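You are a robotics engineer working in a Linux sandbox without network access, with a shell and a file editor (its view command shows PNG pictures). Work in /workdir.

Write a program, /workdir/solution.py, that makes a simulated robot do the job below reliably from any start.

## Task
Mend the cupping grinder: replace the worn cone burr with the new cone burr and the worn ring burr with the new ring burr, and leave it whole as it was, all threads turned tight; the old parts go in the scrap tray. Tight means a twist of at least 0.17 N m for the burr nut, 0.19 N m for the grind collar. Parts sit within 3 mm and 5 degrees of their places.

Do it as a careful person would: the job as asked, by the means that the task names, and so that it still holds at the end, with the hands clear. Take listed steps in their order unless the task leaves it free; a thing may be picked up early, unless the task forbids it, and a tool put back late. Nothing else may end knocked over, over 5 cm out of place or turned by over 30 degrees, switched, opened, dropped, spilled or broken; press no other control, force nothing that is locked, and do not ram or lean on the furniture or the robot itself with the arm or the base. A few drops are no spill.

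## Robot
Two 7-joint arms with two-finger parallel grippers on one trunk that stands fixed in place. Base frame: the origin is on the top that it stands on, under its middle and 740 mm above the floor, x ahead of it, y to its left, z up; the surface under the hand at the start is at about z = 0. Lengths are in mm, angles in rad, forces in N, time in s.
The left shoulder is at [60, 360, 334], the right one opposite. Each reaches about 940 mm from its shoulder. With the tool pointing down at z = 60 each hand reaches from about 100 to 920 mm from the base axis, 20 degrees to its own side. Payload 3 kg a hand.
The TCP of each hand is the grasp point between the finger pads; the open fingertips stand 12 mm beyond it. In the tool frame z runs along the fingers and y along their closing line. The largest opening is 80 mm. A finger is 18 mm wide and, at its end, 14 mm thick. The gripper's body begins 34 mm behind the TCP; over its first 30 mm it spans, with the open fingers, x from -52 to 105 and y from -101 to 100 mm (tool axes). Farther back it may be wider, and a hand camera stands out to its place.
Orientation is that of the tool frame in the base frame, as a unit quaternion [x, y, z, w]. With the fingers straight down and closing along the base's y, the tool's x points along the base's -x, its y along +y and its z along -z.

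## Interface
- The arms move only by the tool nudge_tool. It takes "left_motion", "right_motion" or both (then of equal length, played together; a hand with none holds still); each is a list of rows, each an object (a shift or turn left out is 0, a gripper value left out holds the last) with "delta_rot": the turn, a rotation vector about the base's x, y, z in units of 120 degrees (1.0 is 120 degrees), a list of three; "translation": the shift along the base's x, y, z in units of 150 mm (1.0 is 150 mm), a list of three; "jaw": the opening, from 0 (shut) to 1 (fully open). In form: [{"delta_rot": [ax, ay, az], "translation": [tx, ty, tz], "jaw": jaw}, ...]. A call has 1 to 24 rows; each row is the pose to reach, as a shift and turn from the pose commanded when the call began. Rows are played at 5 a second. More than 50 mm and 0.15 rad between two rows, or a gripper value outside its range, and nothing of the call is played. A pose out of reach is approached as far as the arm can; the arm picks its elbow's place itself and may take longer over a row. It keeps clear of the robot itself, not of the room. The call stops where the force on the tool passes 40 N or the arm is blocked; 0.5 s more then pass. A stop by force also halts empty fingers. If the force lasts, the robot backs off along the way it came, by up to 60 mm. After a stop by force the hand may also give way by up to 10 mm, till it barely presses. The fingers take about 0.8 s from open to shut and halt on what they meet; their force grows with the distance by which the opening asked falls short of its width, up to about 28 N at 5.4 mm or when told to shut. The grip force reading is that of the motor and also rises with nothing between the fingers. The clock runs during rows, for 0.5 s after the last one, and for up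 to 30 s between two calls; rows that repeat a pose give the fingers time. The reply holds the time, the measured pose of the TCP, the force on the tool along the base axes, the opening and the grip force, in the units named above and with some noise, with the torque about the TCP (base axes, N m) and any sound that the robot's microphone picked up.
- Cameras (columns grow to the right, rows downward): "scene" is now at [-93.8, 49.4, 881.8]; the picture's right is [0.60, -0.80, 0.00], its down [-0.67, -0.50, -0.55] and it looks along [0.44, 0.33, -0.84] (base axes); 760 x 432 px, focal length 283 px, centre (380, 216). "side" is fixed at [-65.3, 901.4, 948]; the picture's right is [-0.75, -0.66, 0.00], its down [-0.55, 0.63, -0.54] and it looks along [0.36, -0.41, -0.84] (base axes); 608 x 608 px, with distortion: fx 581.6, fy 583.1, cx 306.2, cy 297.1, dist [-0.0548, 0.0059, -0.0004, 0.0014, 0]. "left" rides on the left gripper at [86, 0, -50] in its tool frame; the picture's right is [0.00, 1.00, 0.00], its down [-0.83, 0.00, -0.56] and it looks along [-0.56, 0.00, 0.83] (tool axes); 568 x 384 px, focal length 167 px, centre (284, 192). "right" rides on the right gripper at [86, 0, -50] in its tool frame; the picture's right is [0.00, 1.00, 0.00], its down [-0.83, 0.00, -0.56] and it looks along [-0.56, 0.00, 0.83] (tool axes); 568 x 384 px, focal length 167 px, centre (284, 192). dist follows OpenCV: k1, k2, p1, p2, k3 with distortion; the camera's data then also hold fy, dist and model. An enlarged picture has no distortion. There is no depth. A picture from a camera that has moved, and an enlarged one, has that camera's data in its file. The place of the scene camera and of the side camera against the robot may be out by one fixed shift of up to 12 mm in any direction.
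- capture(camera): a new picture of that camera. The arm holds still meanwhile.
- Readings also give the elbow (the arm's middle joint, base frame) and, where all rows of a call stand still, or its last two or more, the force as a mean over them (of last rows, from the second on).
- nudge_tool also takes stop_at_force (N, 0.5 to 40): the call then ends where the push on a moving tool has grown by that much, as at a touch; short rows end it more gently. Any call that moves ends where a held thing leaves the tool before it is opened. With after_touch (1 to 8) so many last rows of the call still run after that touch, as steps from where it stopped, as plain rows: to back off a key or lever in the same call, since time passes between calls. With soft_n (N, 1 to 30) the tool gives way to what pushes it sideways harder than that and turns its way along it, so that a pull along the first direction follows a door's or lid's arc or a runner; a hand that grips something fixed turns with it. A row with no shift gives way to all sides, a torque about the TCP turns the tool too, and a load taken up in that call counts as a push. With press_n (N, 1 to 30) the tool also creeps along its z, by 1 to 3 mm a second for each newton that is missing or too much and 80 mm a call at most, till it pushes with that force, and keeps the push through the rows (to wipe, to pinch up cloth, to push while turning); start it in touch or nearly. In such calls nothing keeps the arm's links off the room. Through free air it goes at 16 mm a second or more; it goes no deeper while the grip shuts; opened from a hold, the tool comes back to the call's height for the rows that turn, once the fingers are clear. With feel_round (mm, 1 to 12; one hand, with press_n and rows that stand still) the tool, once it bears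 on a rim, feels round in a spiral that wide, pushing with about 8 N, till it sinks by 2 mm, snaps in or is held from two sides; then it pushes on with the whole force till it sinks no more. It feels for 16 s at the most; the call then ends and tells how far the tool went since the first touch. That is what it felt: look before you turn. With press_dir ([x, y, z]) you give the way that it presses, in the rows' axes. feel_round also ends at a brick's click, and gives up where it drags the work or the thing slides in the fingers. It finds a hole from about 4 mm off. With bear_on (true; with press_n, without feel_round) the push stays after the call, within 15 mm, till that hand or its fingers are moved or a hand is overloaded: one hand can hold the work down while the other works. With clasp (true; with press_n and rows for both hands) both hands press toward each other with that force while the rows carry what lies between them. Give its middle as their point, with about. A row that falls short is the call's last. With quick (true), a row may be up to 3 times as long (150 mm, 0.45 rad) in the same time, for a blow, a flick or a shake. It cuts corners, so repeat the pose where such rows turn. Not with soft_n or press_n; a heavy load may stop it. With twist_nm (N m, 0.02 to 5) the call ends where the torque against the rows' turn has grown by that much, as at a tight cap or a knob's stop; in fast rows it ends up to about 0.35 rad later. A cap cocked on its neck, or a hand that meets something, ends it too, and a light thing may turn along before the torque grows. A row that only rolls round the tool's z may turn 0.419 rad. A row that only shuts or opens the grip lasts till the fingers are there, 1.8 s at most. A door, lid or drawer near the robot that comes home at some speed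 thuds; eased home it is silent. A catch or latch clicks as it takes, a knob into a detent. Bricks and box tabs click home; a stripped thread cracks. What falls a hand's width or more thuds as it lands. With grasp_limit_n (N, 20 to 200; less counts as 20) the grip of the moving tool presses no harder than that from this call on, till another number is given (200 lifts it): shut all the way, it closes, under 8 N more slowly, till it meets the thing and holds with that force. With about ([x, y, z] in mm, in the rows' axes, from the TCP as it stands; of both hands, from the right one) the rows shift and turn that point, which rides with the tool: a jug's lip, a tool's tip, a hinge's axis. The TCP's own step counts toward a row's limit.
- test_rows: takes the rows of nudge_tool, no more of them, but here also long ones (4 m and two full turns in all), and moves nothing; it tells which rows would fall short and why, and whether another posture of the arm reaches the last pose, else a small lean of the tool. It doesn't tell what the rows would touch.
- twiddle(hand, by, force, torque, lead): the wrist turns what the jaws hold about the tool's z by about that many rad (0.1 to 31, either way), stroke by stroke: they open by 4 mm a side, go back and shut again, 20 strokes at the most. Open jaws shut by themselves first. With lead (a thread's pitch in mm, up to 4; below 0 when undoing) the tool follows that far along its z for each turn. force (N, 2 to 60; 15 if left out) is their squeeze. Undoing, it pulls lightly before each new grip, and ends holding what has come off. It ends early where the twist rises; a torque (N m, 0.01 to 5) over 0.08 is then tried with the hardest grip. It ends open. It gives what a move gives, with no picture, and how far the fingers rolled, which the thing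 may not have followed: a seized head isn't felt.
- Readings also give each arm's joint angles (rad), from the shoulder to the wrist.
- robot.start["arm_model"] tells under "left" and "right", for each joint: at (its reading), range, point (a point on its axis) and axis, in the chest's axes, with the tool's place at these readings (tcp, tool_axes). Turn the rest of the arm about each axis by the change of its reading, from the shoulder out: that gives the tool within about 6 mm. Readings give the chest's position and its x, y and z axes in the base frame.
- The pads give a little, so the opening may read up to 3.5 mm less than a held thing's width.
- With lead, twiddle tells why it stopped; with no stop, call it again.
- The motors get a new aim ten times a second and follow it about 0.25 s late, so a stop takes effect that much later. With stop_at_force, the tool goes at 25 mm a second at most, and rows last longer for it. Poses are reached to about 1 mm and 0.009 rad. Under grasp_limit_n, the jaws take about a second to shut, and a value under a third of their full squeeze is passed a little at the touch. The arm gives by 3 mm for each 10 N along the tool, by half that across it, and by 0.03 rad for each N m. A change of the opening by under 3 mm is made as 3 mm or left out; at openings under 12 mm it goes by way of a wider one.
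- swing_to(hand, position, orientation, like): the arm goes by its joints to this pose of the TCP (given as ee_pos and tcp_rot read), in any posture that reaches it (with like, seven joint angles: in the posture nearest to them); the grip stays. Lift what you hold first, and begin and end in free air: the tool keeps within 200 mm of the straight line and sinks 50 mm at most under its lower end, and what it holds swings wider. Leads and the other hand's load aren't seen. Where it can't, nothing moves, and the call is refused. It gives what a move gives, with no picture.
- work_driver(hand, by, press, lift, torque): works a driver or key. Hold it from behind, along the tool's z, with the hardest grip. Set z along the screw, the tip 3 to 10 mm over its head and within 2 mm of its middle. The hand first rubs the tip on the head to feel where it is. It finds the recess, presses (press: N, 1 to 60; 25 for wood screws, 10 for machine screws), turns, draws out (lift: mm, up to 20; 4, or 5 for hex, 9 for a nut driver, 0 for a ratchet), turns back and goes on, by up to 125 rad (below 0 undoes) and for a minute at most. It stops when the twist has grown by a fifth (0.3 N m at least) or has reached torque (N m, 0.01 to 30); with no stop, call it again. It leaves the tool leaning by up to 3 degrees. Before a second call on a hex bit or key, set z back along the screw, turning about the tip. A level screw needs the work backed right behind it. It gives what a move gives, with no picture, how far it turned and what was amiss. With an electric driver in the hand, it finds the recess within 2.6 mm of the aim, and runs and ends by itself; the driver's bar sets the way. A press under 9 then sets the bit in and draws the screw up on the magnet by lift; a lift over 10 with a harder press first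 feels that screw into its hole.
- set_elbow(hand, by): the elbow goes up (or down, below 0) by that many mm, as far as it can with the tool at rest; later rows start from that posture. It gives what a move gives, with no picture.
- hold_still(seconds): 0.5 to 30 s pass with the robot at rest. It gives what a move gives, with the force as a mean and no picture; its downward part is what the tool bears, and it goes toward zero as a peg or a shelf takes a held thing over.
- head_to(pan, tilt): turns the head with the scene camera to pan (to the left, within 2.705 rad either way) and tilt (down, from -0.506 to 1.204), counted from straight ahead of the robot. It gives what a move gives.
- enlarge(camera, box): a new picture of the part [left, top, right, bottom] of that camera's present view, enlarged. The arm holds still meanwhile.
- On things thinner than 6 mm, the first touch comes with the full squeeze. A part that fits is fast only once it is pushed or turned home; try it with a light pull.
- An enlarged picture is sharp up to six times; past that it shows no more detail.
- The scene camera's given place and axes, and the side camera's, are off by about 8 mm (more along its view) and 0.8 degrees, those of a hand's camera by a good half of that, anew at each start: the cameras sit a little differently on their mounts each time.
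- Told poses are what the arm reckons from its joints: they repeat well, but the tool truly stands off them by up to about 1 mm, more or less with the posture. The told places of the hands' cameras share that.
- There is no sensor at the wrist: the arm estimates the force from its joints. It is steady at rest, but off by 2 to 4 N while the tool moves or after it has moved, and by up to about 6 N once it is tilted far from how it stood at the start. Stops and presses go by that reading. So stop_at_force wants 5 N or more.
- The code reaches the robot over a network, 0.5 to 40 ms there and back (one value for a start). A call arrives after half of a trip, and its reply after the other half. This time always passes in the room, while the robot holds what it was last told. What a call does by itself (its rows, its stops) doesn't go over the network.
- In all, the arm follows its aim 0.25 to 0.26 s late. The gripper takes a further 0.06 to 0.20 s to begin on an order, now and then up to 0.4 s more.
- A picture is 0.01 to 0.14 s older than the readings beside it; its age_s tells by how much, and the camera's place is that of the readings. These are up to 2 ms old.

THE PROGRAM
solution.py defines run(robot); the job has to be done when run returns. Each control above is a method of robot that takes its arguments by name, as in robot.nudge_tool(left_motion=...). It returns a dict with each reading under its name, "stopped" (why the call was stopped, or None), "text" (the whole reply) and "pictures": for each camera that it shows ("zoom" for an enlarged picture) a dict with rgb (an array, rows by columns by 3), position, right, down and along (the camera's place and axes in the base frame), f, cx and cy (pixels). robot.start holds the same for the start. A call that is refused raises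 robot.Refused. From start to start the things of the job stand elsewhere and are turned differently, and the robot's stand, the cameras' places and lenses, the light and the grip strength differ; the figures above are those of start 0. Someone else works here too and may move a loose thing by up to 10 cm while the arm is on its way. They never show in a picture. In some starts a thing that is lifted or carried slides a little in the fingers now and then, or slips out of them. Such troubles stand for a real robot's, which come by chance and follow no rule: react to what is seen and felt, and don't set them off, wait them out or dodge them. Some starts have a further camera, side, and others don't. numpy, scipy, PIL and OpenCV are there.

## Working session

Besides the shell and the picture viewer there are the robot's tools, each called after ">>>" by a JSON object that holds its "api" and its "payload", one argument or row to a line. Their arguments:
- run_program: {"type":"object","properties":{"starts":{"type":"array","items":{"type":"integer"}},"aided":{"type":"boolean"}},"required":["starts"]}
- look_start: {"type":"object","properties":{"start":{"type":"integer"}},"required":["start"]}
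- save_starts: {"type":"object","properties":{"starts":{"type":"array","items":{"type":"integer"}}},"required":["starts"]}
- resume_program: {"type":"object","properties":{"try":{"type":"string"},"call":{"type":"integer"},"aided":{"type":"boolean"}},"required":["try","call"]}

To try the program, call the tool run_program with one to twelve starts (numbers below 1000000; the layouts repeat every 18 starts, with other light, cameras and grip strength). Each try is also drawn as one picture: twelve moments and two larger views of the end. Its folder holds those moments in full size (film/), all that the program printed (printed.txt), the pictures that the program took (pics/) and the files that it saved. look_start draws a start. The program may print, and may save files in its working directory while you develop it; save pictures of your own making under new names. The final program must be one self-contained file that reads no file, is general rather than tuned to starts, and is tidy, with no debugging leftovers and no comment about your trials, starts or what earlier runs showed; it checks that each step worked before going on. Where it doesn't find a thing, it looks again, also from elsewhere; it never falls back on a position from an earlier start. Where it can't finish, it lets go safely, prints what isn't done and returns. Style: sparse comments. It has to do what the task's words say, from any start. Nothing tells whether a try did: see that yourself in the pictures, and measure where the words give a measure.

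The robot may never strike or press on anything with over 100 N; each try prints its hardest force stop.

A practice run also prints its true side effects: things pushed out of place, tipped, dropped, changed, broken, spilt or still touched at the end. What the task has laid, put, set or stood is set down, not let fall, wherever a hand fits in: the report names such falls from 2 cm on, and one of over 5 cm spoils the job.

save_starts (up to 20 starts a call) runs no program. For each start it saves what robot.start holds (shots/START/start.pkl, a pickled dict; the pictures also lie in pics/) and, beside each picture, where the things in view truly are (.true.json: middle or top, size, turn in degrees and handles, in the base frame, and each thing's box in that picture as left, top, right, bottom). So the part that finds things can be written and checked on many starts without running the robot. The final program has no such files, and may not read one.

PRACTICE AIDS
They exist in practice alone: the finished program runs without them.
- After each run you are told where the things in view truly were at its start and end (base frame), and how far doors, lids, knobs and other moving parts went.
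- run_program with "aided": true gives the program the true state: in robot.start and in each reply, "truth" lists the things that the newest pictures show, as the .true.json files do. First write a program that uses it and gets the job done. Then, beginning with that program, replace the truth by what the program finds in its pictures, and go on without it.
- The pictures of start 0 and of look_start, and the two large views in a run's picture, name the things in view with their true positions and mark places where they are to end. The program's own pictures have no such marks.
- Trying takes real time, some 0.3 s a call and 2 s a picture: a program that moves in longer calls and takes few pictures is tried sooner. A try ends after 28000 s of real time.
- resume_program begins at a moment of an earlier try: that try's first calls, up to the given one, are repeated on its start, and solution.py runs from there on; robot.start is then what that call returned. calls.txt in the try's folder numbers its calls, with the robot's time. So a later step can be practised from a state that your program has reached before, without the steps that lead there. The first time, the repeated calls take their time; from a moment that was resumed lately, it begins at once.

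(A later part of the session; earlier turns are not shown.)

```bash
cd /workdir; wc -l src/*.py dev/*.py; cat src/a_head.py src/b_parts.py
```

```text
    89 src/a_head.py
   109 src/b_parts.py
   291 src/c_vision.py
   114 src/d_kin.py
   226 src/e_arm.py
   146 src/f_room.py
   399 src/g_job.py
   130 dev/aid.py
  1382 dev/core.py
    22 dev/e1.py
    21 dev/e2.py
    18 dev/e3.py
    20 dev/e4.py
    24 dev/e5.py
    15 dev/e6.py
    21 dev/e7.py
    22 dev/e8.py
     9 dev/e9.py
    92 dev/fake.py
    81 dev/kin.py
    12 dev/mont.py
    38 dev/recs.py
    13 dev/smoke.py
     8 dev/sub.py
    46 dev/t_ba.py
    15 dev/t_base.py
    16 dev/t_cal.py
    24 dev/t_close.py
    11 dev/t_clut.py
    14 dev/t_cost.py
    11 dev/t_dbg.py
    13 dev/t_dbg2.py
    38 dev/t_dim.py
     9 dev/t_facts.py
    15 dev/t_held.py
    14 dev/t_hop.py
    17 dev/t_hop2.py
    19 dev/t_kin.py
     8 dev/t_leaf.py
     9 dev/t_look.py
     9 dev/t_lug.py
    15 dev/t_m2.py
    20 dev/t_noise.py
    15 dev/t_prof.py
     6 dev/t_scene.py
     6 dev/t_tray.py
    13 dev/t_v1.py
    14 dev/t_wide.py
    19 dev/v0.py
   103 dev/xlib.py
  3801 total
"""Replace both burrs of the cupping grinder.

The grinder is taken apart from the top, the worn burrs go to the scrap tray and the
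parts are fitted in the order of the leaflet. All parts are round, so each is found
by matching its outline in the pictures. Lengths are in mm, angles in rad.
"""
import copy
from contextlib import suppress
from dataclasses import dataclass, field
from itertools import islice, product
from operator import itemgetter

import cv2
import numpy as np
from scipy.ndimage import gaussian_filter1d
from scipy.optimize import least_squares
from scipy.sparse.csgraph import dijkstra
from scipy.spatial import KDTree
from scipy.spatial.transform import Rotation

TURN = 2 * np.pi
UP = np.array([0.0, 0.0, 1.0])


class Trouble(Exception):
    """A step did not work."""


class OutOfReach(Trouble):
    """The arm cannot get there."""


# ---------------------------------------------------------------- geometry

def norm(v):
    return np.linalg.norm(v, axis=-1)


def unit(v):
    return v / np.maximum(norm(v), 1e-12)[..., None]


def dot(a, b):
    return (a * b).sum(-1)


def wrap(angle, period=TURN):
    return (angle + period / 2) % period - period / 2


def spin(axis, angle):
    return Rotation.from_rotvec(np.asarray(angle, float)[..., None] * axis).as_matrix()


def turn_of(rot):
    return Rotation.from_matrix(rot).as_rotvec()


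def swivel(u, v):
    """The smallest rotation that takes direction u to v."""
    return Rotation.align_vectors(v, u)[0].as_matrix()


def angle_between(u, v):
    return np.arccos(np.clip(dot(u, v), -1, 1))


def angle_about(w, u, v):
    return np.arctan2(dot(np.cross(u, v), w), dot(u, v) - dot(u, w) * dot(v, w))


def heading(angle):
    angle = np.asarray(angle, float)
    return np.stack([np.cos(angle), np.sin(angle), 0 * angle], -1)


def at_height(point, z):
    return np.array([point[0], point[1], z], float)


def tool_down(yaw, lean=0.0):
    """Tool frame with the fingers down, leaning about their closing line."""
    return spin(UP, yaw) @ np.diag([-1.0, 1.0, -1.0]) @ spin(np.array([0.0, 1.0, 0.0]), lean)


def yaw_of(rot):
    return np.arctan2(-rot[0, 1], rot[1, 1])


# ---------------------------------------------------------------- parts

# Least and most brightness, and red over blue, against the camera's usual colour.
TINTS = {"steel": (0.33, 9, 0, 1.45), "rust": (0, 1.1, 1.25, 2.6), "brass": (0.25, 9, 1.7, 9),
         "black": (0, 0.42, 0, 1.45), "dark": (0, 0.65, 0, 2.2), "amber": (0.22, 1.2, 1.05, 2.2)}


@dataclass(eq=False)
class Part:
    name: str
    colour: str
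    profile: list       # section through the part as (radius, height), anticlockwise
    rims: list          # circles that show as edges, the plainest first
    rests: tuple        # tilts at which it lies still
    seat: float         # height of its foot on the finished grinder
    entry: float        # height of its foot where it meets what it fits onto
    grip: float         # height of the TCP over its foot
    width: float        # between the fingers
    wall: float = 0.0   # radius of the wall to pinch, if too wide for the jaws
    pitch: float = 0.0
    turns: float = 0.0  # from the thread's start to its seat, at the least
    lugs: bool = False

    def __post_init__(self):
        self.section = np.array(self.profile, float)
        self.radius, self.height = self.section.max(0)
        self.face = self.rims[0][1]
        self.body = np.zeros((int(self.height * 10) + 12, int(self.radius * 10) + 12), np.uint8)
        cv2.fillPoly(self.body, [np.round(self.section * 10 + [0, 5]).astype(np.int32)], 1)
        self.body = cv2.erode(self.body, np.ones((5, 5), np.uint8))

    def contains(self, points):
        row = np.clip(points[..., 2] * 10 + 5.5, 0, self.body.shape[0] - 1).astype(int)
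        col = np.clip(norm(points[..., :2]) * 10 + 0.5, 0, self.body.shape[1] - 1).astype(int)
        return self.body[row, col] > 0

    def extent(self, tilt):
        """How far it reaches from its foot along a line at that angle to its axis."""
        return (self.section @ [abs(np.sin(tilt)), np.cos(tilt)]).max()

    def middle(self, pose):
        return pose.foot + pose.axis * self.height / 2

    def under(self, pose):
        """The point of the floor that it rests on, under its middle."""
        return at_height(self.middle(pose), pose.foot[2] - self.extent(np.pi - pose.tilt))

    def set_on(self, pose, place):
        return pose.moved(np.eye(3), place - self.under(pose))

    def resting(self, place, tilts):
        """The poses in which it may lie at place."""
        return [self.set_on(Pose(np.zeros(3), UP * np.cos(tilt) + way * np.sin(tilt), np.cross(UP, way)), place)
                for tilt in tilts for way in heading(np.arange(32 if np.sin(tilt) > 0.01 else 1) * TURN / 32)]


def cone_burr(name, colour):
    return Part(name, colour, [(4.3, 0), (14.4, 0), (14.4, 1.5), (9, 10.7), (9, 22), (4.3, 22)],
                [(9, 22), (4.3, 22), (14.4, 1.5), (9, 10.7), (4.3, 0)], (0, 1.83, np.pi),
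                seat=129, entry=162, grip=24.5, width=18)


def ring_burr(name, colour):
    return Part(name, colour, [(16, 0), (22, 0), (22, 22), (16.9, 22), (13, 12)],
                [(22, 22), (16.9, 22), (22, 0.3), (16, 0)], (0, np.pi / 2, np.pi),
                seat=129, entry=165, grip=24.5, width=43.6, lugs=True)


NEW_CONE, WORN_CONE = cone_burr("new cone burr", "steel"), cone_burr("worn cone burr", "rust")
NEW_RING, WORN_RING = ring_burr("new ring burr", "steel"), ring_burr("worn ring burr", "rust")
NUT = Part("burr nut", "brass", [(4.3, 0), (11.1, 0), (11.1, 13.4), (10.6, 14), (4.3, 14)],
           [(10.6, 14), (4.3, 14), (11.1, 0.3), (4.3, 0)], (0, np.pi / 2),
           seat=151, entry=162, grip=13.5, width=22, pitch=1.25, turns=5.9)
COLLAR = Part("grind collar", "black", [(25, 0), (28.9, 0), (28.9, 41), (21.8, 41), (20.4, 39.3), (20.4, 28), (25, 28)],
              [(28.65, 41), (21.8, 41), (20.4, 39.3), (28.9, 0), (25, 0)], (0, np.pi / 2, np.pi),
              seat=123, entry=165, grip=33, width=58, pitch=2.0, turns=2.9)
HOPPER = Part("bean hopper", "amber",
              [(16.5, 0), (19.5, 0), (19.5, 28), (45, 57.5), (45, 84.3), (42, 84.3), (42, 57.5), (16.5, 28.5)],
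              [(45, 84.3), (42, 84.3), (45, 57.5), (16.5, 28.5), (19.5, 0)], (0, 1.15, np.pi),
              seat=154, entry=165, grip=77, width=3, wall=43.5)
LID = Part("hopper lid", "dark", [(0, 0), (40.5, 0), (40.5, 7), (46, 7), (46, 10), (11.1, 12.4), (11.1, 26.3), (9.8, 28), (0, 28)],
           [(45.9, 10), (11.1, 12.4), (11.1, 26.3), (45.8, 7)], (0,),
           seat=231, entry=238, grip=25.5, width=22)

TAKE_OFF = (LID, HOPPER, COLLAR, WORN_RING, NUT, WORN_CONE)
PUT_ON = (NEW_CONE, NUT, NEW_RING, COLLAR, HOPPER, LID)
TRAY_SIZE, TRAY_FLOOR, TRAY_RIM = np.array([124.0, 94.0]), 4.0, 22.0
LEAFLET_WIDTH, LEAFLET_HEIGHT, LEAFLET_LEAN = 420.0, 297.0, 0.47


@dataclass
class Pose:
    """Where a part is: the middle of its foot, its axis and, for a ring burr, its lugs' line."""
    foot: np.ndarray
    axis: np.ndarray = field(default_factory=UP.copy)
    lug: np.ndarray = field(default_factory=lambda: heading(0.0))

    def moved(self, rot, shift):
        return Pose(rot @ self.foot + shift, rot @ self.axis, rot @ self.lug)

    @property
    def frame(self):
        side = np.cross(self.axis, self.lug)
        side = unit(side if norm(side) > 0.1 else np.cross(self.axis, UP))
        return np.column_stack([np.cross(side, self.axis), side, self.axis])

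    @property
    def tilt(self):
        return angle_between(self.axis, UP)
```

```bash
cd /workdir; cat src/c_vision.py
```

```text
# ---------------------------------------------------------------- vision

class View:
    """A picture with its camera; hand is (position, frame, opening) if fingers show in it."""

    def __init__(self, picture, mount=None, hand=None, ground=None):
        self.image = cv2.GaussianBlur(picture["rgb"].astype(np.float32), (0, 0), 1.0)
        self.f, self.centre = picture["f"], np.array([picture["cx"], picture["cy"]]) - 0.5
        self.size = np.array(self.image.shape[1::-1])
        axes = np.column_stack([picture[key] for key in ("right", "down", "along")])
        self.told = np.array(picture["position"], float), Rotation.from_matrix(axes).as_matrix()
        self.hand = hand
        self.ground = np.median(self.image, (0, 1)) if ground is None else ground
        self.remount(np.zeros(6) if mount is None else mount)

    def remount(self, mount):
        position, axes = self.told
        self.eye = position + axes @ mount[:3]
        self.axes = axes @ Rotation.from_rotvec(mount[3:]).as_matrix()

    def moved(self, rot, shift):
        view = copy.copy(self)
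        view.eye, view.axes = rot @ self.eye + shift, rot @ self.axes
        view.told = rot @ self.told[0] + shift, rot @ self.told[1]
        return view

    def project(self, points):
        local = (points - self.eye) @ self.axes
        return local[..., :2] / np.maximum(local[..., 2:], 1.0) * self.f + self.centre

    def scale(self, point):
        return self.f / max((point - self.eye) @ self.axes[:, 2], 1.0)

    def shows(self, points, border=2):
        pixel = self.project(points)
        return ((pixel > border) & (pixel < self.size - 1 - border)).all(-1)

    def colours(self, pixel):
        grid = np.clip(pixel, -9, 9999).astype(np.float32).reshape(len(pixel), -1, 2)
        found = cv2.remap(self.image, grid, None, cv2.INTER_LINEAR, borderValue=(np.nan,) * 3)
        return found.reshape(pixel.shape[:-1] + (3,))

    def from_above(self, middle, half, step):
        """The picture laid onto the level plane through middle, and the point of each pixel."""
        ticks = np.arange(-round(half / step), round(half / step) + 1) * step
        points = middle + np.stack(np.meshgrid(ticks, ticks, [0.0], indexing="ij"), -1)[:, :, 0]
        return self.colours(self.project(points)), points

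    def behind_fingers(self, points):
        if self.hand is None:
            return np.zeros(len(points), bool)
        position, rot, opening = self.hand
        start, eye = (points - position) @ rot, (self.eye - position) @ rot
        ray = start[:, None] + np.linspace(0, 0.6, 40)[:, None] * (eye - start)[:, None]
        x, y, z = abs(ray[..., 0]), abs(ray[..., 1]) - opening / 2, ray[..., 2]
        pad = (x < 10) & (z < 13) & (z > -7) & (y > -0.6) & (y < 16)
        stem = (x < 12) & (z <= -7) & (y > 4) & (y < 27)
        return (pad | stem | ((x < 22) & (z < -33))).any(1)

    def edges(self, points, tangents, reach):
        """The edge next to each point, within reach pixels: its pixel, normal and whether it is clear."""
        pixel = self.project(points)
        along = unit(self.project(points + 0.05 * tangents) - pixel)
        normal = along[:, ::-1] * [1, -1]
        steps = np.arange(-np.ceil(reach) - 2, np.ceil(reach) + 2.1, 0.5)
        line = pixel[:, None] + steps[:, None] * normal[:, None]
        strip = sum(self.colours(line + k * along[:, None]) for k in (-2, 0, 2)) / 3
        slope = np.nan_to_num(norm(strip[:, 2:] - strip[:, :-2]))
        left, mid, right = slope[:, :-2], slope[:, 1:-1], slope[:, 2:]
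        offset = steps[2:-2] + 0.25 * (right - left) / np.maximum(2 * mid - left - right, 1e-6)
        floor = np.clip(2.5 * np.percentile(slope, 25), 1.2, 3.0)
        merit = ((mid >= left) & (mid > right) & (mid > floor)) * np.sqrt(mid) * np.exp(-(steps[2:-2] / reach) ** 2)
        best = np.arange(len(points)), merit.argmax(1)
        clear = merit[best] > 0
        return pixel + (offset[best] * clear)[:, None] * normal, normal, clear


def visible(view, part, pose, points, tangents):
    """Those of the part's own points that the camera sees, in the base frame."""
    frame = pose.frame
    eye = (view.eye - pose.foot) @ frame
    steps = np.geomspace(0.8, 2 * part.radius + part.height, 70)
    free = ~part.contains(points[:, None] + steps[:, None] * unit(eye - points)[:, None]).any(1)
    points, tangents = points[free] @ frame.T + pose.foot, tangents[free] @ frame.T
    keep = ~view.behind_fingers(points)
    return points[keep], tangents[keep]


def outline(view, part, pose):
    """Points and tangents along the part's rims and flanks."""
    points, tangents = [], []
    for radius, height in part.rims:
        round_ = np.linspace(0, TURN, int(28 + 2 * radius), endpoint=False)
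        points.append(radius * heading(round_) + height * UP)
        tangents.append(heading(round_ + np.pi / 2))
    eye = (view.eye - pose.foot) @ pose.frame
    for (r0, z0), (r1, z1) in zip(part.profile, part.profile[1:]):
        cosine = (r0 + (r1 - r0) * (eye[2] - z0) / max(z1 - z0, 1e-6)) / max(norm(eye[:2]), 1e-6)
        if z1 - z0 > 5 and abs(cosine) < 0.95:
            share = np.linspace(0.1, 0.9, int(4 + (z1 - z0) / 2))[:, None]
            for out in heading(np.arctan2(eye[1], eye[0]) + np.array([1, -1]) * np.arccos(cosine)):
                low, high = r0 * out + z0 * UP, r1 * out + z1 * UP
                points.append(low + share * (high - low))
                tangents.append(np.tile(unit(high - low), (len(share), 1)))
    return visible(view, part, pose, np.concatenate(points), np.concatenate(tangents))


def support(view, points, tangents):
    """The share of the points that lie on an edge."""
    if len(points) < 8:
        return 0.0
    slack = max(1.0, 0.3 * view.scale(points[0]))
    pixel, _, clear = view.edges(points, tangents, slack)
    return float(np.mean(clear * np.exp(-(norm(pixel - view.project(points)) / slack) ** 2)))


def fit(view, part, pose, doubt, frame=np.eye(3)):
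    """Draw the outline onto the edges, within the doubt in shift and turn along frame. Gives pose and support."""
    doubt, gone = np.maximum(doubt, 1e-4), np.zeros(6)
    for reach in (1.6, 1.0, 0.6, 0.4):
        points, tangents = outline(view, part, pose)
        if len(points) < 20:
            return pose, 0.0
        middle = pose.foot + part.face * pose.axis
        reach = max(reach * view.scale(middle), 1.5)
        target, normal, clear = view.edges(points, tangents, reach)
        pixel = view.project(points)
        miss = dot(target - pixel, normal)
        moves = [*frame.T, *(np.cross(axis, points - middle) for axis in frame.T)]
        slope = np.column_stack([dot(view.project(points + 1e-3 * move) - pixel, normal) * 1e3 for move in moves])
        step = np.zeros(6)
        for spread in (1.0, 0.5, 0.25):
            weight = clear / (1 + ((miss - slope @ step) / (spread * reach)) ** 2) / 10
            step = np.linalg.solve(slope.T * weight @ slope + np.diag(doubt ** -2), slope.T * weight @ miss - gone / doubt ** 2)
        gone += step
        rot = Rotation.from_rotvec(frame @ step[3:]).as_matrix()
        pose = pose.moved(rot, middle + frame @ step[:3] - rot @ middle)
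    return pose, support(view, *outline(view, part, pose))


def edge_field(view, middle, half, step):
    """The edges in the level plane through middle, as complex numbers of twice their direction."""
    picture = np.sqrt(view.from_above(middle, half, step)[0] + 8)
    slope = cv2.Sobel(picture, cv2.CV_32F, 0, 1) + 1j * cv2.Sobel(picture, cv2.CV_32F, 1, 0)
    edge = np.nan_to_num((slope ** 2).sum(-1))
    edge /= abs(edge) + 12 * np.median(abs(edge[edge != 0]) if edge.any() else 1) ** 0.5 * 0.2
    return [cv2.GaussianBlur(np.float32(side), (0, 0), 0.8) for side in (edge.real, edge.imag)]


def likely(view, part, poses, half):
    """Each pose with the level shift within half that lays its outline best on edges, and how well."""
    middle = np.mean([pose.foot + part.face * pose.axis for pose in poses], 0)
    step = float(np.clip(1 / view.scale(middle), 0.6, 1.5))
    shapes = []
    for pose in poses:
        points, tangents = outline(view, part, pose)
        rays = np.stack([points, points + 0.1 * tangents]) - view.eye
        flat = view.eye + rays * (middle[2] - view.eye[2]) / rays[..., 2:]
        near = norm(flat[0] - points) < 3 * part.radius + part.height
        shapes.append((np.round((flat[0, near] - middle)[:, :2] / step).astype(int),
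                       -(unit(flat[1] - flat[0])[near] @ [1, 1j, 0]) ** 2))
    shift = int(half / step)
    border = max(abs(cells).max(initial=0) for cells, _ in shapes)
    real, imag = edge_field(view, middle, (shift + border) * step, step)
    found = []
    for pose, (cells, normals) in zip(poses, shapes):
        merit = np.zeros((2 * shift + 1,) * 2, np.float32)
        for (x, y), normal in zip(cells + border, normals.tolist()):
            window = np.s_[x:x + len(merit), y:y + len(merit)]
            merit += real[window] * normal.real + imag[window] * normal.imag
        best = np.array(np.unravel_index(merit.argmax(), merit.shape))
        found.append((pose.moved(np.eye(3), at_height((best - shift) * step, 0)), merit.max() / (len(cells) + 20)))
    return found


def has_tint(view, part, pose):
    """Whether the part's colour shows where it would be."""
    round_ = heading(np.arange(24) * TURN / 24)
    points = np.concatenate([radius * round_ + height * UP for radius, height in (part.section + np.roll(part.section, 1, 0)) / 2])
    colours = view.colours(view.project(visible(view, part, pose, points, points)[0]))
    colours = (colours[~np.isnan(colours[:, 0])] + 6) / (view.ground + 6)
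    dim, bright, cool, warm = TINTS[part.colour]
    return len(colours) > 8 and dim < np.median(colours.mean(1)) < bright and cool < np.median(colours[:, 0] / colours[:, 2]) < warm


def polish(view, part, pose, doubt, frame):
    """The best of the fits from pose and from a little beside it, and its support."""
    shifts = np.concatenate([np.zeros((1, 3)), 2 * frame.T, -2 * frame.T])
    return max((fit(view, part, pose.moved(np.eye(3), shift), doubt, frame) for shift in shifts), key=itemgetter(1))


def match(view, part, poses, half, doubt, frame):
    """The pose that fits the picture best, starting from poses shifted by up to half, and its support."""
    starts = sorted(likely(view, part, poses, half), key=itemgetter(1), reverse=True)[:60]
    starts = islice((pose for pose, _ in starts if has_tint(view, part, pose)), 8)
    pose, merit = max((fit(view, part, pose, doubt, frame) for pose in starts), key=itemgetter(1), default=(None, 0))
    return polish(view, part, pose, doubt, frame) if merit > 0.2 else (None, 0)


def find_part(view, part, poses, half, need):
    """The part's pose, if it shows with the support needed within half of one of the poses."""
    pose, merit = match(view, part, poses, half, (3, 3, 2, 0.03, 0.03, 0.1), np.eye(3)) if poses else (None, 0)
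    return pose if merit > need else None


def find_held(view, part, pose):
    """The pose of a part that may have slid or swung between the fingers, or None."""
    position, rot, _ = view.hand
    doubt = (2, 0.5, 2, 0.01, 0.06, 0)
    poses = [pose.moved(turn, position - turn @ position + slide * rot[:, 2])
             for turn in spin(rot[:, 1], [0, 0.15, -0.15, 0.3, -0.3, 0.5, -0.5]) for slide in (0, 4, 8, -4)]
    moved, merit = match(view, part, poses, 5, doubt, rot)
    pose, merit = max(polish(view, part, pose, doubt, rot), (moved, merit - 0.08), key=itemgetter(1))
    return pose if merit > 0.35 else None


def redness(picture):
    red, green, blue = np.moveaxis(np.nan_to_num(picture) + 10, -1, 0)
    return red ** 2 / (green * blue) * np.minimum(blue / green, 1) ** 2


def find_lugs(view, pose):
    """The ring burr's pose with the line of its lugs; where none stands out, they are taken to hide at its sides."""
    frame, angles = pose.frame, np.arange(720) * TURN / 720
    out, along = heading(angles) @ frame.T, heading(angles + np.pi / 2) @ frame.T
    spots = np.array([pose.foot + radius * out + height * pose.axis
                      for radius, height in ((22.8, 10), (23.6, 10), (24.4, 10), (25, 9), (25, 7.5))])
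    sides = [[np.sqrt(view.colours(view.project(spots + side * width * along)) + 8) for width in (3.0, 4.6)] for side in (1, -1)]
    steps = np.nan_to_num([norm(inner - outer) for inner, outer in sides])
    merit = np.sqrt(np.minimum(*steps)).mean(0) * (out @ unit(view.eye - pose.foot) > -0.1) * ~view.behind_fingers(spots[1])
    merit = gaussian_filter1d(merit.reshape(2, -1).max(0), 2, mode="wrap")
    best = merit.argmax()
    others = merit[abs(wrap(angles[:360] - angles[best], np.pi)) > 0.2]
    aside = unit(np.cross(pose.axis, view.eye - pose.foot))
    return Pose(pose.foot, pose.axis, out[best] if merit[best] > 1.3 * others.max() else aside)


def find_tray(view, near, half):
    """The pose of the red tray, with its long side as lug, or None."""
    step = 1.5
    picture, points = view.from_above(at_height(near, TRAY_RIM), half, step)
    red = redness(picture)
    mask = cv2.morphologyEx(np.uint8(red > 2.2 * np.percentile(red, 25)), cv2.MORPH_CLOSE, np.ones((5, 5)))
    for contour in cv2.findContours(mask, cv2.RETR_EXTERNAL, cv2.CHAIN_APPROX_NONE)[0]:
        middle, sides, angle = cv2.minAreaRect(np.float32(points[contour[:, 0, 1], contour[:, 0, 0], :2]))
        excess = np.sort(sides)[::-1] - TRAY_SIZE
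        if excess.min() > -6 and excess.max() < 24 and cv2.contourArea(contour) * step ** 2 > 0.7 * TRAY_SIZE.prod():
            tray = Pose(at_height(middle, 0), UP, heading(np.radians(angle + 90 * (sides[1] > sides[0]))))
            # The outer walls that face the camera widen the patch on that side.
            away = (tray.foot - view.eye) @ tray.frame[:, :2]
            return tray.moved(np.eye(3), tray.frame[:, :2] @ (np.clip(away / TRAY_SIZE, -1, 1) * excess / 2))
    return None


def find_leaflet(view, axis):
    """The middle of the leaflet's foot edge and the way it leans back, or None."""
    share = np.linspace(0.03, 0.97, 24)
    rim = np.concatenate([np.column_stack(pair) for side in (0, 1)
                          for pair in ((share, 0 * share + side), (0 * share + side, share))])
    inward = (rim == 0) * 1.0 - (rim == 1)
    rim = (rim - [0.5, 0]) * [LEAFLET_WIDTH, LEAFLET_HEIGHT]
    best = np.array([axis[0] + 125, axis[1], 0.0])
    for span, gap in (((90, 180, 0.42), 16), ((18, 30, 0.08), 7), ((6, 8, 0.025), 3)):
        ticks = np.linspace(-1, 1, 15)
        tried = best + span * np.stack(np.meshgrid(ticks, ticks, ticks), -1).reshape(-1, 3)
        sheet = np.stack([heading(tried[:, 2] + np.pi / 2),
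                          heading(tried[:, 2]) * np.sin(LEAFLET_LEAN) + UP * np.cos(LEAFLET_LEAN)], 1)
        inside, outside = (view.colours(view.project((rim + way * inward) @ sheet + (tried * [1, 1, 0])[:, None])).sum(-1)
                           for way in (gap, -gap))
        merit = np.clip(np.nan_to_num(np.log((inside + 30) / (outside + 30))), -0.1, 0.25).mean(1)
        best = tried[merit.argmax()]
    return (at_height(best, 0), heading(best[2])) if merit.max() > 0.08 else None


def is_rough(view, cells, radius):
    """For each point of the table, whether the view shows an edge or a pattern within radius."""
    around = cells[:, None] + np.linspace(0.3, 1, 24)[:, None] * radius * heading(np.arange(24) * 2.4)
    level = np.log(view.colours(view.project(around)) + 10)
    return ~(np.ptp(level, axis=1).max(-1) < 0.16)


def solve_mount(sightings, height):
    """How the hand camera truly sits, from (view, place) of one point at a known height. Gives mount, point and misses."""
    def misses(x):
        return np.array([(axes @ (x[:3] + Rotation.from_rotvec(x[3:6]).apply(local)) + eye) - at_height(x[6:], height)
                         for (eye, axes), local in seen])

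    seen = [(view.told, (place - view.eye) @ view.axes) for view, place in sightings]
    doubt = np.array([4, 4, 6, 0.007, 0.007, 0.007])
    x = least_squares(lambda x: np.append(x[:6] / doubt, misses(x) / 0.4), [0] * 6 + [*sightings[0][1][:2]], x_scale="jac").x
    return x[:6], at_height(x[6:], height), misses(x)
```

```bash
cd /workdir; cat src/d_kin.py src/e_arm.py
```

```text
# ---------------------------------------------------------------- arm model

def two_turns(w1, w2, u, v, sign):
    """Angles a, b with spin(w1, a) spin(w2, b) u = v for square axes; NaN where there are none."""
    a, b = dot(v, w1), dot(u, w2)
    rest = dot(u, u) - a * a - b * b
    mid = np.outer(a, w1) + np.outer(b, w2) + np.outer(sign * np.sqrt(np.where(rest < 0, np.nan, rest)), np.cross(w1, w2))
    return angle_about(w1, mid, v), angle_about(w2, u, mid)


# Balls (x, y, z, radius) that cover the hand and its drive, in the tool frame.
HAND = np.array([(0, y, z, 24) for y in (-80, -48, -16, 16, 48, 80) for z in (-55, -90)]
                + [(-34, 0, -56, 21), (-34, 0, -85, 21), (93, 0, -66, 23), (55, 0, -90, 15), (0, 68, -130, 25), (0, -68, -130, 25),
                   (0, 0, -135, 45), (0, 0, -190, 45), (0, 0, -245, 46)], float)
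NEAR, LINKS = 7, 15     # counts of balls up to the elbow and up to the wrist


class Chain:
    def __init__(self, model, chest):
        self.rest = np.array(model["at"], float)
        self.low, self.high = np.array(model["range"], float).T
        self.points = np.array(model["point"], float) + chest
        self.axes = unit(np.array(model["axis"], float))
        self.tcp = np.array(model["tcp"], float) + chest
        self.tool = Rotation.from_matrix(np.transpose(model["tool_axes"])).as_matrix()
        self.shoulder = self.points[0]

    def forward(self, q):
        """Joint points, joint axes, TCP and tool frame for an array of postures."""
        q = np.atleast_2d(q)
        rot, shift = np.tile(np.eye(3), (len(q), 1, 1)), np.zeros((len(q), 3))
        points, axes = [], []
        for point, axis, angle in zip(self.points, self.axes, (q - self.rest).T):
            points.append(rot @ point + shift)
            axes.append(rot @ axis)
            rot = rot @ spin(axis, angle)
            shift = points[-1] - rot @ point
        return np.array(points), np.array(axes), rot @ self.tcp + shift, rot @ self.tool

    def inverse(self, position, rot, samples=120):
        """Postures that reach the pose, sampled along the last joint."""
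        axes, points = self.axes, self.points
        whole = rot @ self.tool.T
        d7 = np.linspace(self.low[6], self.high[6], samples) - self.rest[6]
        upto6 = whole @ spin(axes[6], -d7)
        reach = position + whole @ (points[6] - self.tcp) + upto6 @ (points[5] - points[6]) - points[0]
        lower, upper = points[5] - points[3], points[0] - points[3]
        cosine = (lower @ lower + upper @ upper - dot(reach, reach)) / (2 * norm(lower) * norm(upper))
        bend = angle_about(axes[3], lower, upper)
        d4 = bend - np.sign(bend) * np.arccos(np.clip(cosine, -1, 1))
        elbow = spin(axes[3], d4)
        found = []
        for wrist_side in (1, -1):
            d5, d6 = two_turns(axes[4], axes[5], -np.einsum("ni,nij->nj", reach, upto6), upper @ elbow - lower, wrist_side)
            good = np.isfinite(d5) & (abs(cosine) < 1)
            d5, d6 = np.nan_to_num([d5, d6])
            upto3 = upto6 @ (elbow @ spin(axes[4], d5) @ spin(axes[5], d6)).transpose(0, 2, 1)
            for shoulder_side in (1, -1):
                d1, d2 = np.nan_to_num(two_turns(axes[0], axes[1], axes[2], upto3 @ axes[2], shoulder_side))
                third = (spin(axes[0], d1) @ spin(axes[1], d2)).transpose(0, 2, 1) @ upto3
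                d3 = angle_about(axes[2], axes[3], third @ axes[3])
                found.append(np.column_stack([d1, d2, d3, d4, d5, d6, d7])[good] + self.rest)
        middle = (self.low + self.high) / 2
        q = wrap(np.concatenate(found) - middle) + middle
        return q[self.margin(q) > 0.025]

    def margin(self, q):
        return np.minimum(q - self.low, self.high - q).min(-1)

    def nearest(self, position, rot, like):
        q = self.inverse(position, rot, 240)
        return q[(norm(q - like) + 4 * np.maximum(0.15 - self.margin(q), 0)).argmin()] if len(q) else None

    def strain(self, q):
        """How awkward postures are: joints near their ends, the elbow out to the side."""
        points = self.forward(q)[0] - self.shoulder
        aside = abs(dot(points[3], unit(np.cross(points[4], UP))))
        return 6 * np.maximum(0.4 - self.margin(q), 0) + (aside / 250) ** 2 + np.maximum(150 - points[3][:, 2], 0) / 100

    def balls(self, q, extra=np.zeros((0, 4))):
        """Centres (postures x balls x 3) and radii of balls that cover the arm."""
        points, axes, tcp, rot = self.forward(q)
        shoulder, elbow, wrist = points[0], points[3], points[4]
        fore = axes[4] * dot(elbow - wrist, axes[4])[:, None]
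        links = ([(shoulder + side * 72 * axes[1], 58) for side in (1, -1)]
                 + [(shoulder + share * (points[2] - shoulder), 60) for share in (0.3, 0.55, 0.8)]
                 + [(elbow + side * 55 * axes[3], 60) for side in (1, -1)]
                 + [(wrist + share * fore, 58) for share in (0.85, 0.65, 0.5)]
                 + [(wrist + share * fore + 78 * axes[5], 50) for share in (0.4, 0.2, 0.0)]
                 + [(wrist, 52), ((wrist + points[6]) / 2 - 45 * rot[..., 2], 48)])
        tool = np.concatenate([HAND, extra])
        centres = np.concatenate([np.stack([c for c, _ in links], 1), tcp[:, None] + tool[:, :3] @ rot.transpose(0, 2, 1)], 1)
        return centres, np.concatenate([[r for _, r in links], tool[:, 3]])


def solid(middle, half=(0, 0, 0), rot=np.eye(3), disc=0.0, ball=0.0):
    """An obstacle: a box, widened by a disc in its own plane and then by a ball."""
    return np.concatenate([middle, half, np.ravel(rot), [disc, ball]])


def column(place, radius, top, bottom=0.0):
    return solid(at_height(place, (top + bottom) / 2), (0, 0, (top - bottom) / 2), disc=radius)


def distances(points, solids):
    """From each point to the nearest solid."""
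    least = np.full(points.shape[:-1], np.inf)
    for each in solids:
        out = np.maximum(abs((points - each[:3]) @ each[6:15].reshape(3, 3)) - each[3:6], 0)
        flat = np.maximum(np.hypot(out[..., 0], out[..., 1]) - each[15], 0)
        least = np.minimum(least, np.hypot(flat, out[..., 2]) - each[16])
    return least


# ---------------------------------------------------------------- arms

class Arm:
    def __init__(self, room, name):
        self.room, self.name = room, name
        self.chain = Chain(room.readings["arm_model"][name], np.array(room.readings["chest position"]))
        self.base = at_height(self.chain.shoulder, 0)
        self.stand = [column(self.base, 75, 270), column(self.base, 88, 70), solid(self.base + [-77, 0, 8], (77, 97, 8)),
                      solid(self.base + [-70, 0, 70], (75, 72, 70), ball=10)]
        fold = 0.3 if name == "right" else 0.0
        self.parked = np.array([2.0 * np.sign(self.base[1] * self.chain.axes[0, 2]), -0.25 - fold, 0, 1.95 + fold, 0, 1.44, -0.8])
        wide = View(room.readings["pictures"][name])
        self.lens = wide.moved(self.rot.T, -self.rot.T @ self.position)
        self.mount = self.axis = None   # how its camera sits, and where it has the grinder's axis
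        self.part = self.held = None    # what the hand holds, and its pose in the tool frame
        self.failed = []                # poses that it could not get to

    def read(self, key):
        return np.array(self.room.readings[f"{self.name}_{key}"], float)

    position = property(lambda self: self.read("ee_pos"))
    rot = property(lambda self: Rotation.from_quat(self.read("tcp_rot")).as_matrix())
    joints = property(lambda self: self.read("joint angles"))
    opening = property(lambda self: float(self.read("opening")))
    twist = property(lambda self: self.read("torque")[2])
    camera = property(lambda self: self.lens.moved(self.rot, self.position))
    carried = property(lambda self: self.held.moved(self.rot, self.position))

    def look(self, point, radius):
        picture = self.room.enlarge(self.name, self.camera, point, radius)
        return View(picture, self.mount, (self.position, self.rot, self.opening))

    def act(self, control, **arguments):
        """Tells whether the move was stopped."""
        stopped = self.room.call(control, **arguments)["stopped"]
        if stopped and self.part and "left the tool" in stopped:
            raise Dropped(self.part.name + " slipped")
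        return bool(stopped)

    # ---- short moves

    def play(self, steps, opening=None, **options):
        """Play (shift, turn) steps; tells whether the call was stopped."""
        rows = [{"translation": list(shift / 150), "delta_rot": list(turn * 3 / TURN)} for shift, turn in steps]
        if opening is not None:
            rows = [{**row, "jaw": min(opening / 80, 1.0)} for row in rows]
        return self.act("nudge_tool", **{f"{self.name}_motion": rows}, **options)

    def move(self, shift, turn=np.zeros(3), step=30, settle=0, **options):
        count = int(np.clip(np.ceil(max(norm(shift) / step, norm(turn) / 0.12)), 1, 24 - settle))
        shares = np.minimum(np.arange(1, count + settle + 1) / count, 1)
        return self.play([(share * shift, share * turn) for share in shares], **options)

    def roll(self, angle, pitch=0.0, step=0.41, about=None, **options):
        """Turn about the upright through about, rising as a thread of that pitch does."""
        arm = np.zeros(3) if about is None else self.position - about
        angles = np.linspace(0, angle, int(np.clip(np.ceil(abs(angle) / step), 1, 24)) + 1)[1:]
        return self.play([(spin(UP, a) @ arm - arm + UP * pitch * a / TURN, a * UP) for a in angles], **options)

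    def roll_left(self, way):
        """How far the wrist can still roll; way is 1 for anticlockwise, -1 for clockwise."""
        q = self.joints
        rising = way * self.chain.forward(q)[1][6, 0, 2] > 0
        return (self.chain.high[6] - q[6] if rising else q[6] - self.chain.low[6]) - 0.3

    def grip(self, opening):
        self.play([(np.zeros(3), np.zeros(3))] * 2, opening)

    def reach(self, position, rot=None, within=0.6):
        """Go straight to the pose and correct what is missing."""
        rot = self.rot if rot is None else rot
        for _ in range(4):
            shift, turn = position - self.position, turn_of(rot @ self.rot.T)
            if norm(shift) < within and norm(turn) < within / 50:
                return
            if self.move(shift, turn):
                raise Trouble(f"the {self.name} hand met something")
        if norm(position - self.position) > within + 3:
            raise OutOfReach(f"the {self.name} hand fell short")

    def sink(self, z, step=2.0, force=6):
        """Go down to z or till something is touched; tells whether it was."""
        return self.move((z - self.position[2]) * UP, step=step, stop_at_force=force)

    # ---- long moves

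    def load(self, opening):
        """Balls that cover the fingers and what they hold, in the tool frame."""
        balls = [(0, side * (opening / 2 + out), z, radius)
                 for side in (1, -1) for out, z, radius in ((6, 0, 10), (14, -20, 14))]
        if self.part:
            middle = self.held.foot + self.held.axis * self.part.height / 2
            balls.append((*middle, np.hypot(self.part.radius, self.part.height / 2)))
        return np.array(balls, float)

    def links(self, q, margin=0.0):
        centres, radii = self.chain.balls(q)
        return [solid(centre, ball=radius + margin) for centre, radius in zip(centres[0], radii)]

    def clearance(self, q, solids, extra):
        """The gap round each ball of the arm, for each posture."""
        centres, radii = self.chain.balls(q, extra)
        gap = distances(centres, solids)
        gap[:, NEAR:] = np.minimum(gap[:, NEAR:], distances(centres[:, NEAR:], self.stand))
        own = norm(centres[:, LINKS:, None] - centres[:, None, :NEAR]) - radii[:NEAR]
        gap[:, LINKS:] = np.minimum(gap[:, LINKS:], own.min(-1))
        return gap - radii

    def postures(self, options, solids, opening, rise):
        """For (position, frame, cost) options: (cost, posture higher by rise, option), best first."""
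        ranked, fingers = [], self.load(opening)[:4]
        options = [(position, rot, cost + sum(3 for place, frame in self.failed if norm(place - position) < 30
                                              and norm(turn_of(frame @ rot.T)) < 0.28)) for position, rot, cost in options]
        for option in sorted(options, key=lambda each: each[2]):
            position, rot, cost = option
            if len(ranked) > 3 and cost > ranked[3][0]:
                break
            q = self.chain.inverse(position, rot)
            cost = cost + self.chain.strain(q) + 0.15 * norm(q - self.joints)
            q, cost = q[np.argsort(cost)[:40]], np.sort(cost)[:40]
            gap = self.clearance(q, solids, fingers)
            cost = cost + (np.maximum(1 - gap / 25, 0) ** 3).sum(1) * 2 + np.where(gap.min(1) > 1, 0, np.inf)
            for index in np.argsort(cost)[:min(3, np.isfinite(cost).sum())]:
                above = self.chain.nearest(position + rise * UP, rot, q[index])
                if (above is not None and norm(above - q[index]) < 0.8
                        and self.clearance(np.linspace(q[index], above, 4), solids, fingers).min() > 1):
                    ranked.append((cost[index] + self.chain.strain(above[None])[0] / 2, above, option))
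                    ranked.sort(key=lambda entry: entry[0])
                    break
        return ranked

    def waypoints(self, ends):
        """Postures above the two ends of a move and between them."""
        _, _, places, rots = self.chain.forward(ends)
        nodes = [self.chain.nearest(at_height(place, z), rot, q) for q, place, rot in zip(ends, places, rots)
                 for z in (place[2] + 50, place[2] + 120, 330, 430) if z > place[2]]
        between = np.linspace(*ends, 4)
        for q, place, rot in zip(between, *self.chain.forward(between)[2:]):
            out = unit(at_height(place - self.base, 0))
            nodes += [self.chain.nearest(self.base + far * out + z * UP, tool_down(yaw_of(rot)), q)
                      for far, z in ((340, 400), (450, 400), (400, 520))]
            nodes += [q - lift * np.eye(7)[1] for lift in (0.25, 0.5)]
        return [q for q in nodes if q is not None]

    def route(self, goal, solids, gap, scatter):
        """Postures that lead to goal and keep that gap, or None; scatter adds so many chance ones to choose from."""
        ends, extra = np.array([self.joints, goal]), self.load(self.opening)
        need = np.minimum(self.clearance(ends, solids, extra).min(0) - 2, gap)
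        lowest = np.minimum(self.chain.balls(ends, extra)[0][..., 2].min(0) - 5, 110 + gap)

        def free(q):
            return ((self.clearance(q, solids, extra) > need) & (self.chain.balls(q, extra)[0][..., 2] > lowest)).all(1)

        chance = np.linspace(*ends, scatter) + self.room.rng.normal(0, 0.35, (scatter, 7))
        nodes = np.array([*ends, *(q for q in [*self.waypoints(ends), *chance] if self.chain.margin(q) > 0.025)])
        nodes = nodes[free(nodes)]
        lengths = norm(nodes[:, None] - nodes) + 0.6 + np.maximum(self.chain.forward(nodes)[3][:, 2, 2] + 1, 0) * 20
        passed = set()
        while True:
            total, before = dijkstra(lengths, indices=0, return_predecessors=True)
            if np.isinf(total[1]):
                return None
            path = [1]
            while path[0]:
                path.insert(0, before[path[0]])
            for a, b in set(zip(path, path[1:])) - passed:
                q = np.linspace(nodes[a], nodes[b], int(abs(nodes[a] - nodes[b]).max() / 0.03) + 5)
                if not free(q).all():
                    lengths[a, b] = lengths[b, a] = 0
                    break
                passed.add((a, b))
            else:
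                return nodes[path[1:]]

    def swing(self, goal, splits=2):
        """Go by the joints, in pieces that keep the tool near a straight line; what is refused goes by rows."""
        start = self.joints
        _, _, places, rots = self.chain.forward(np.linspace(start, goal, 21))
        if (norm(places - np.linspace(places[0], places[-1], 21)).max() < 130
                and places[:, 2].min() > places[[0, -1], 2].min() - 30):
            try:
                stopped = self.act("swing_to", hand=self.name, position=list(places[-1]), like=list(goal),
                                   orientation=list(Rotation.from_matrix(rots[-1]).as_quat()))
            except OutOfReach:
                splits -= 1
            else:
                if stopped:
                    raise Trouble(f"the {self.name} arm met something")
                return
        if splits >= 0:
            self.swing((start + goal) / 2, splits)
            self.swing(goal, splits)
        else:
            self.glide(places, rots)

    def glide(self, places, rots):
        """Take the tool through the poses, leaving out what can be."""
        rows = max(norm(np.diff(places, axis=0)).max() / 40, norm(turn_of(rots[1:] @ rots[:-1].transpose(0, 2, 1))).max() / 0.12)
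        picked = sorted(range(len(places) - 1, 0, -int(np.clip(1 / rows, 1, 10))))
        if self.play([(places[k] - places[0], turn_of(rots[k] @ rots[0].T)) for k in picked]):
            raise Trouble(f"the {self.name} hand met something")
        if norm(self.position - places[-1]) > 15:
            raise OutOfReach(f"the {self.name} hand fell short")

    def follow(self, goal):
        for gap, scatter in ((20, 0), (10, 20), (4, 60)):
            path = self.route(goal, self.room.obstacles(self), gap, scatter)
            if path is not None:
                for q in path:
                    self.swing(q)
                return
        raise OutOfReach(f"the {self.name} arm has no way there")

    def travel(self, options, rise=0.0, opening=None, at_grinder=False, apart=None):
        """Go to a point above the best of the options and give that option."""
        opening = self.opening if opening is None else opening
        for _, q, option in self.postures(options, self.room.obstacles(self, at_grinder, apart), opening, rise)[:4]:
            with suppress(OutOfReach):
                self.follow(q)
                return option
            self.failed.append(option[:2])
        raise OutOfReach(f"the {self.name} arm cannot get there")

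    def park(self):
        if abs(self.joints - self.parked).max() > 0.05:
            self.follow(self.parked)
```

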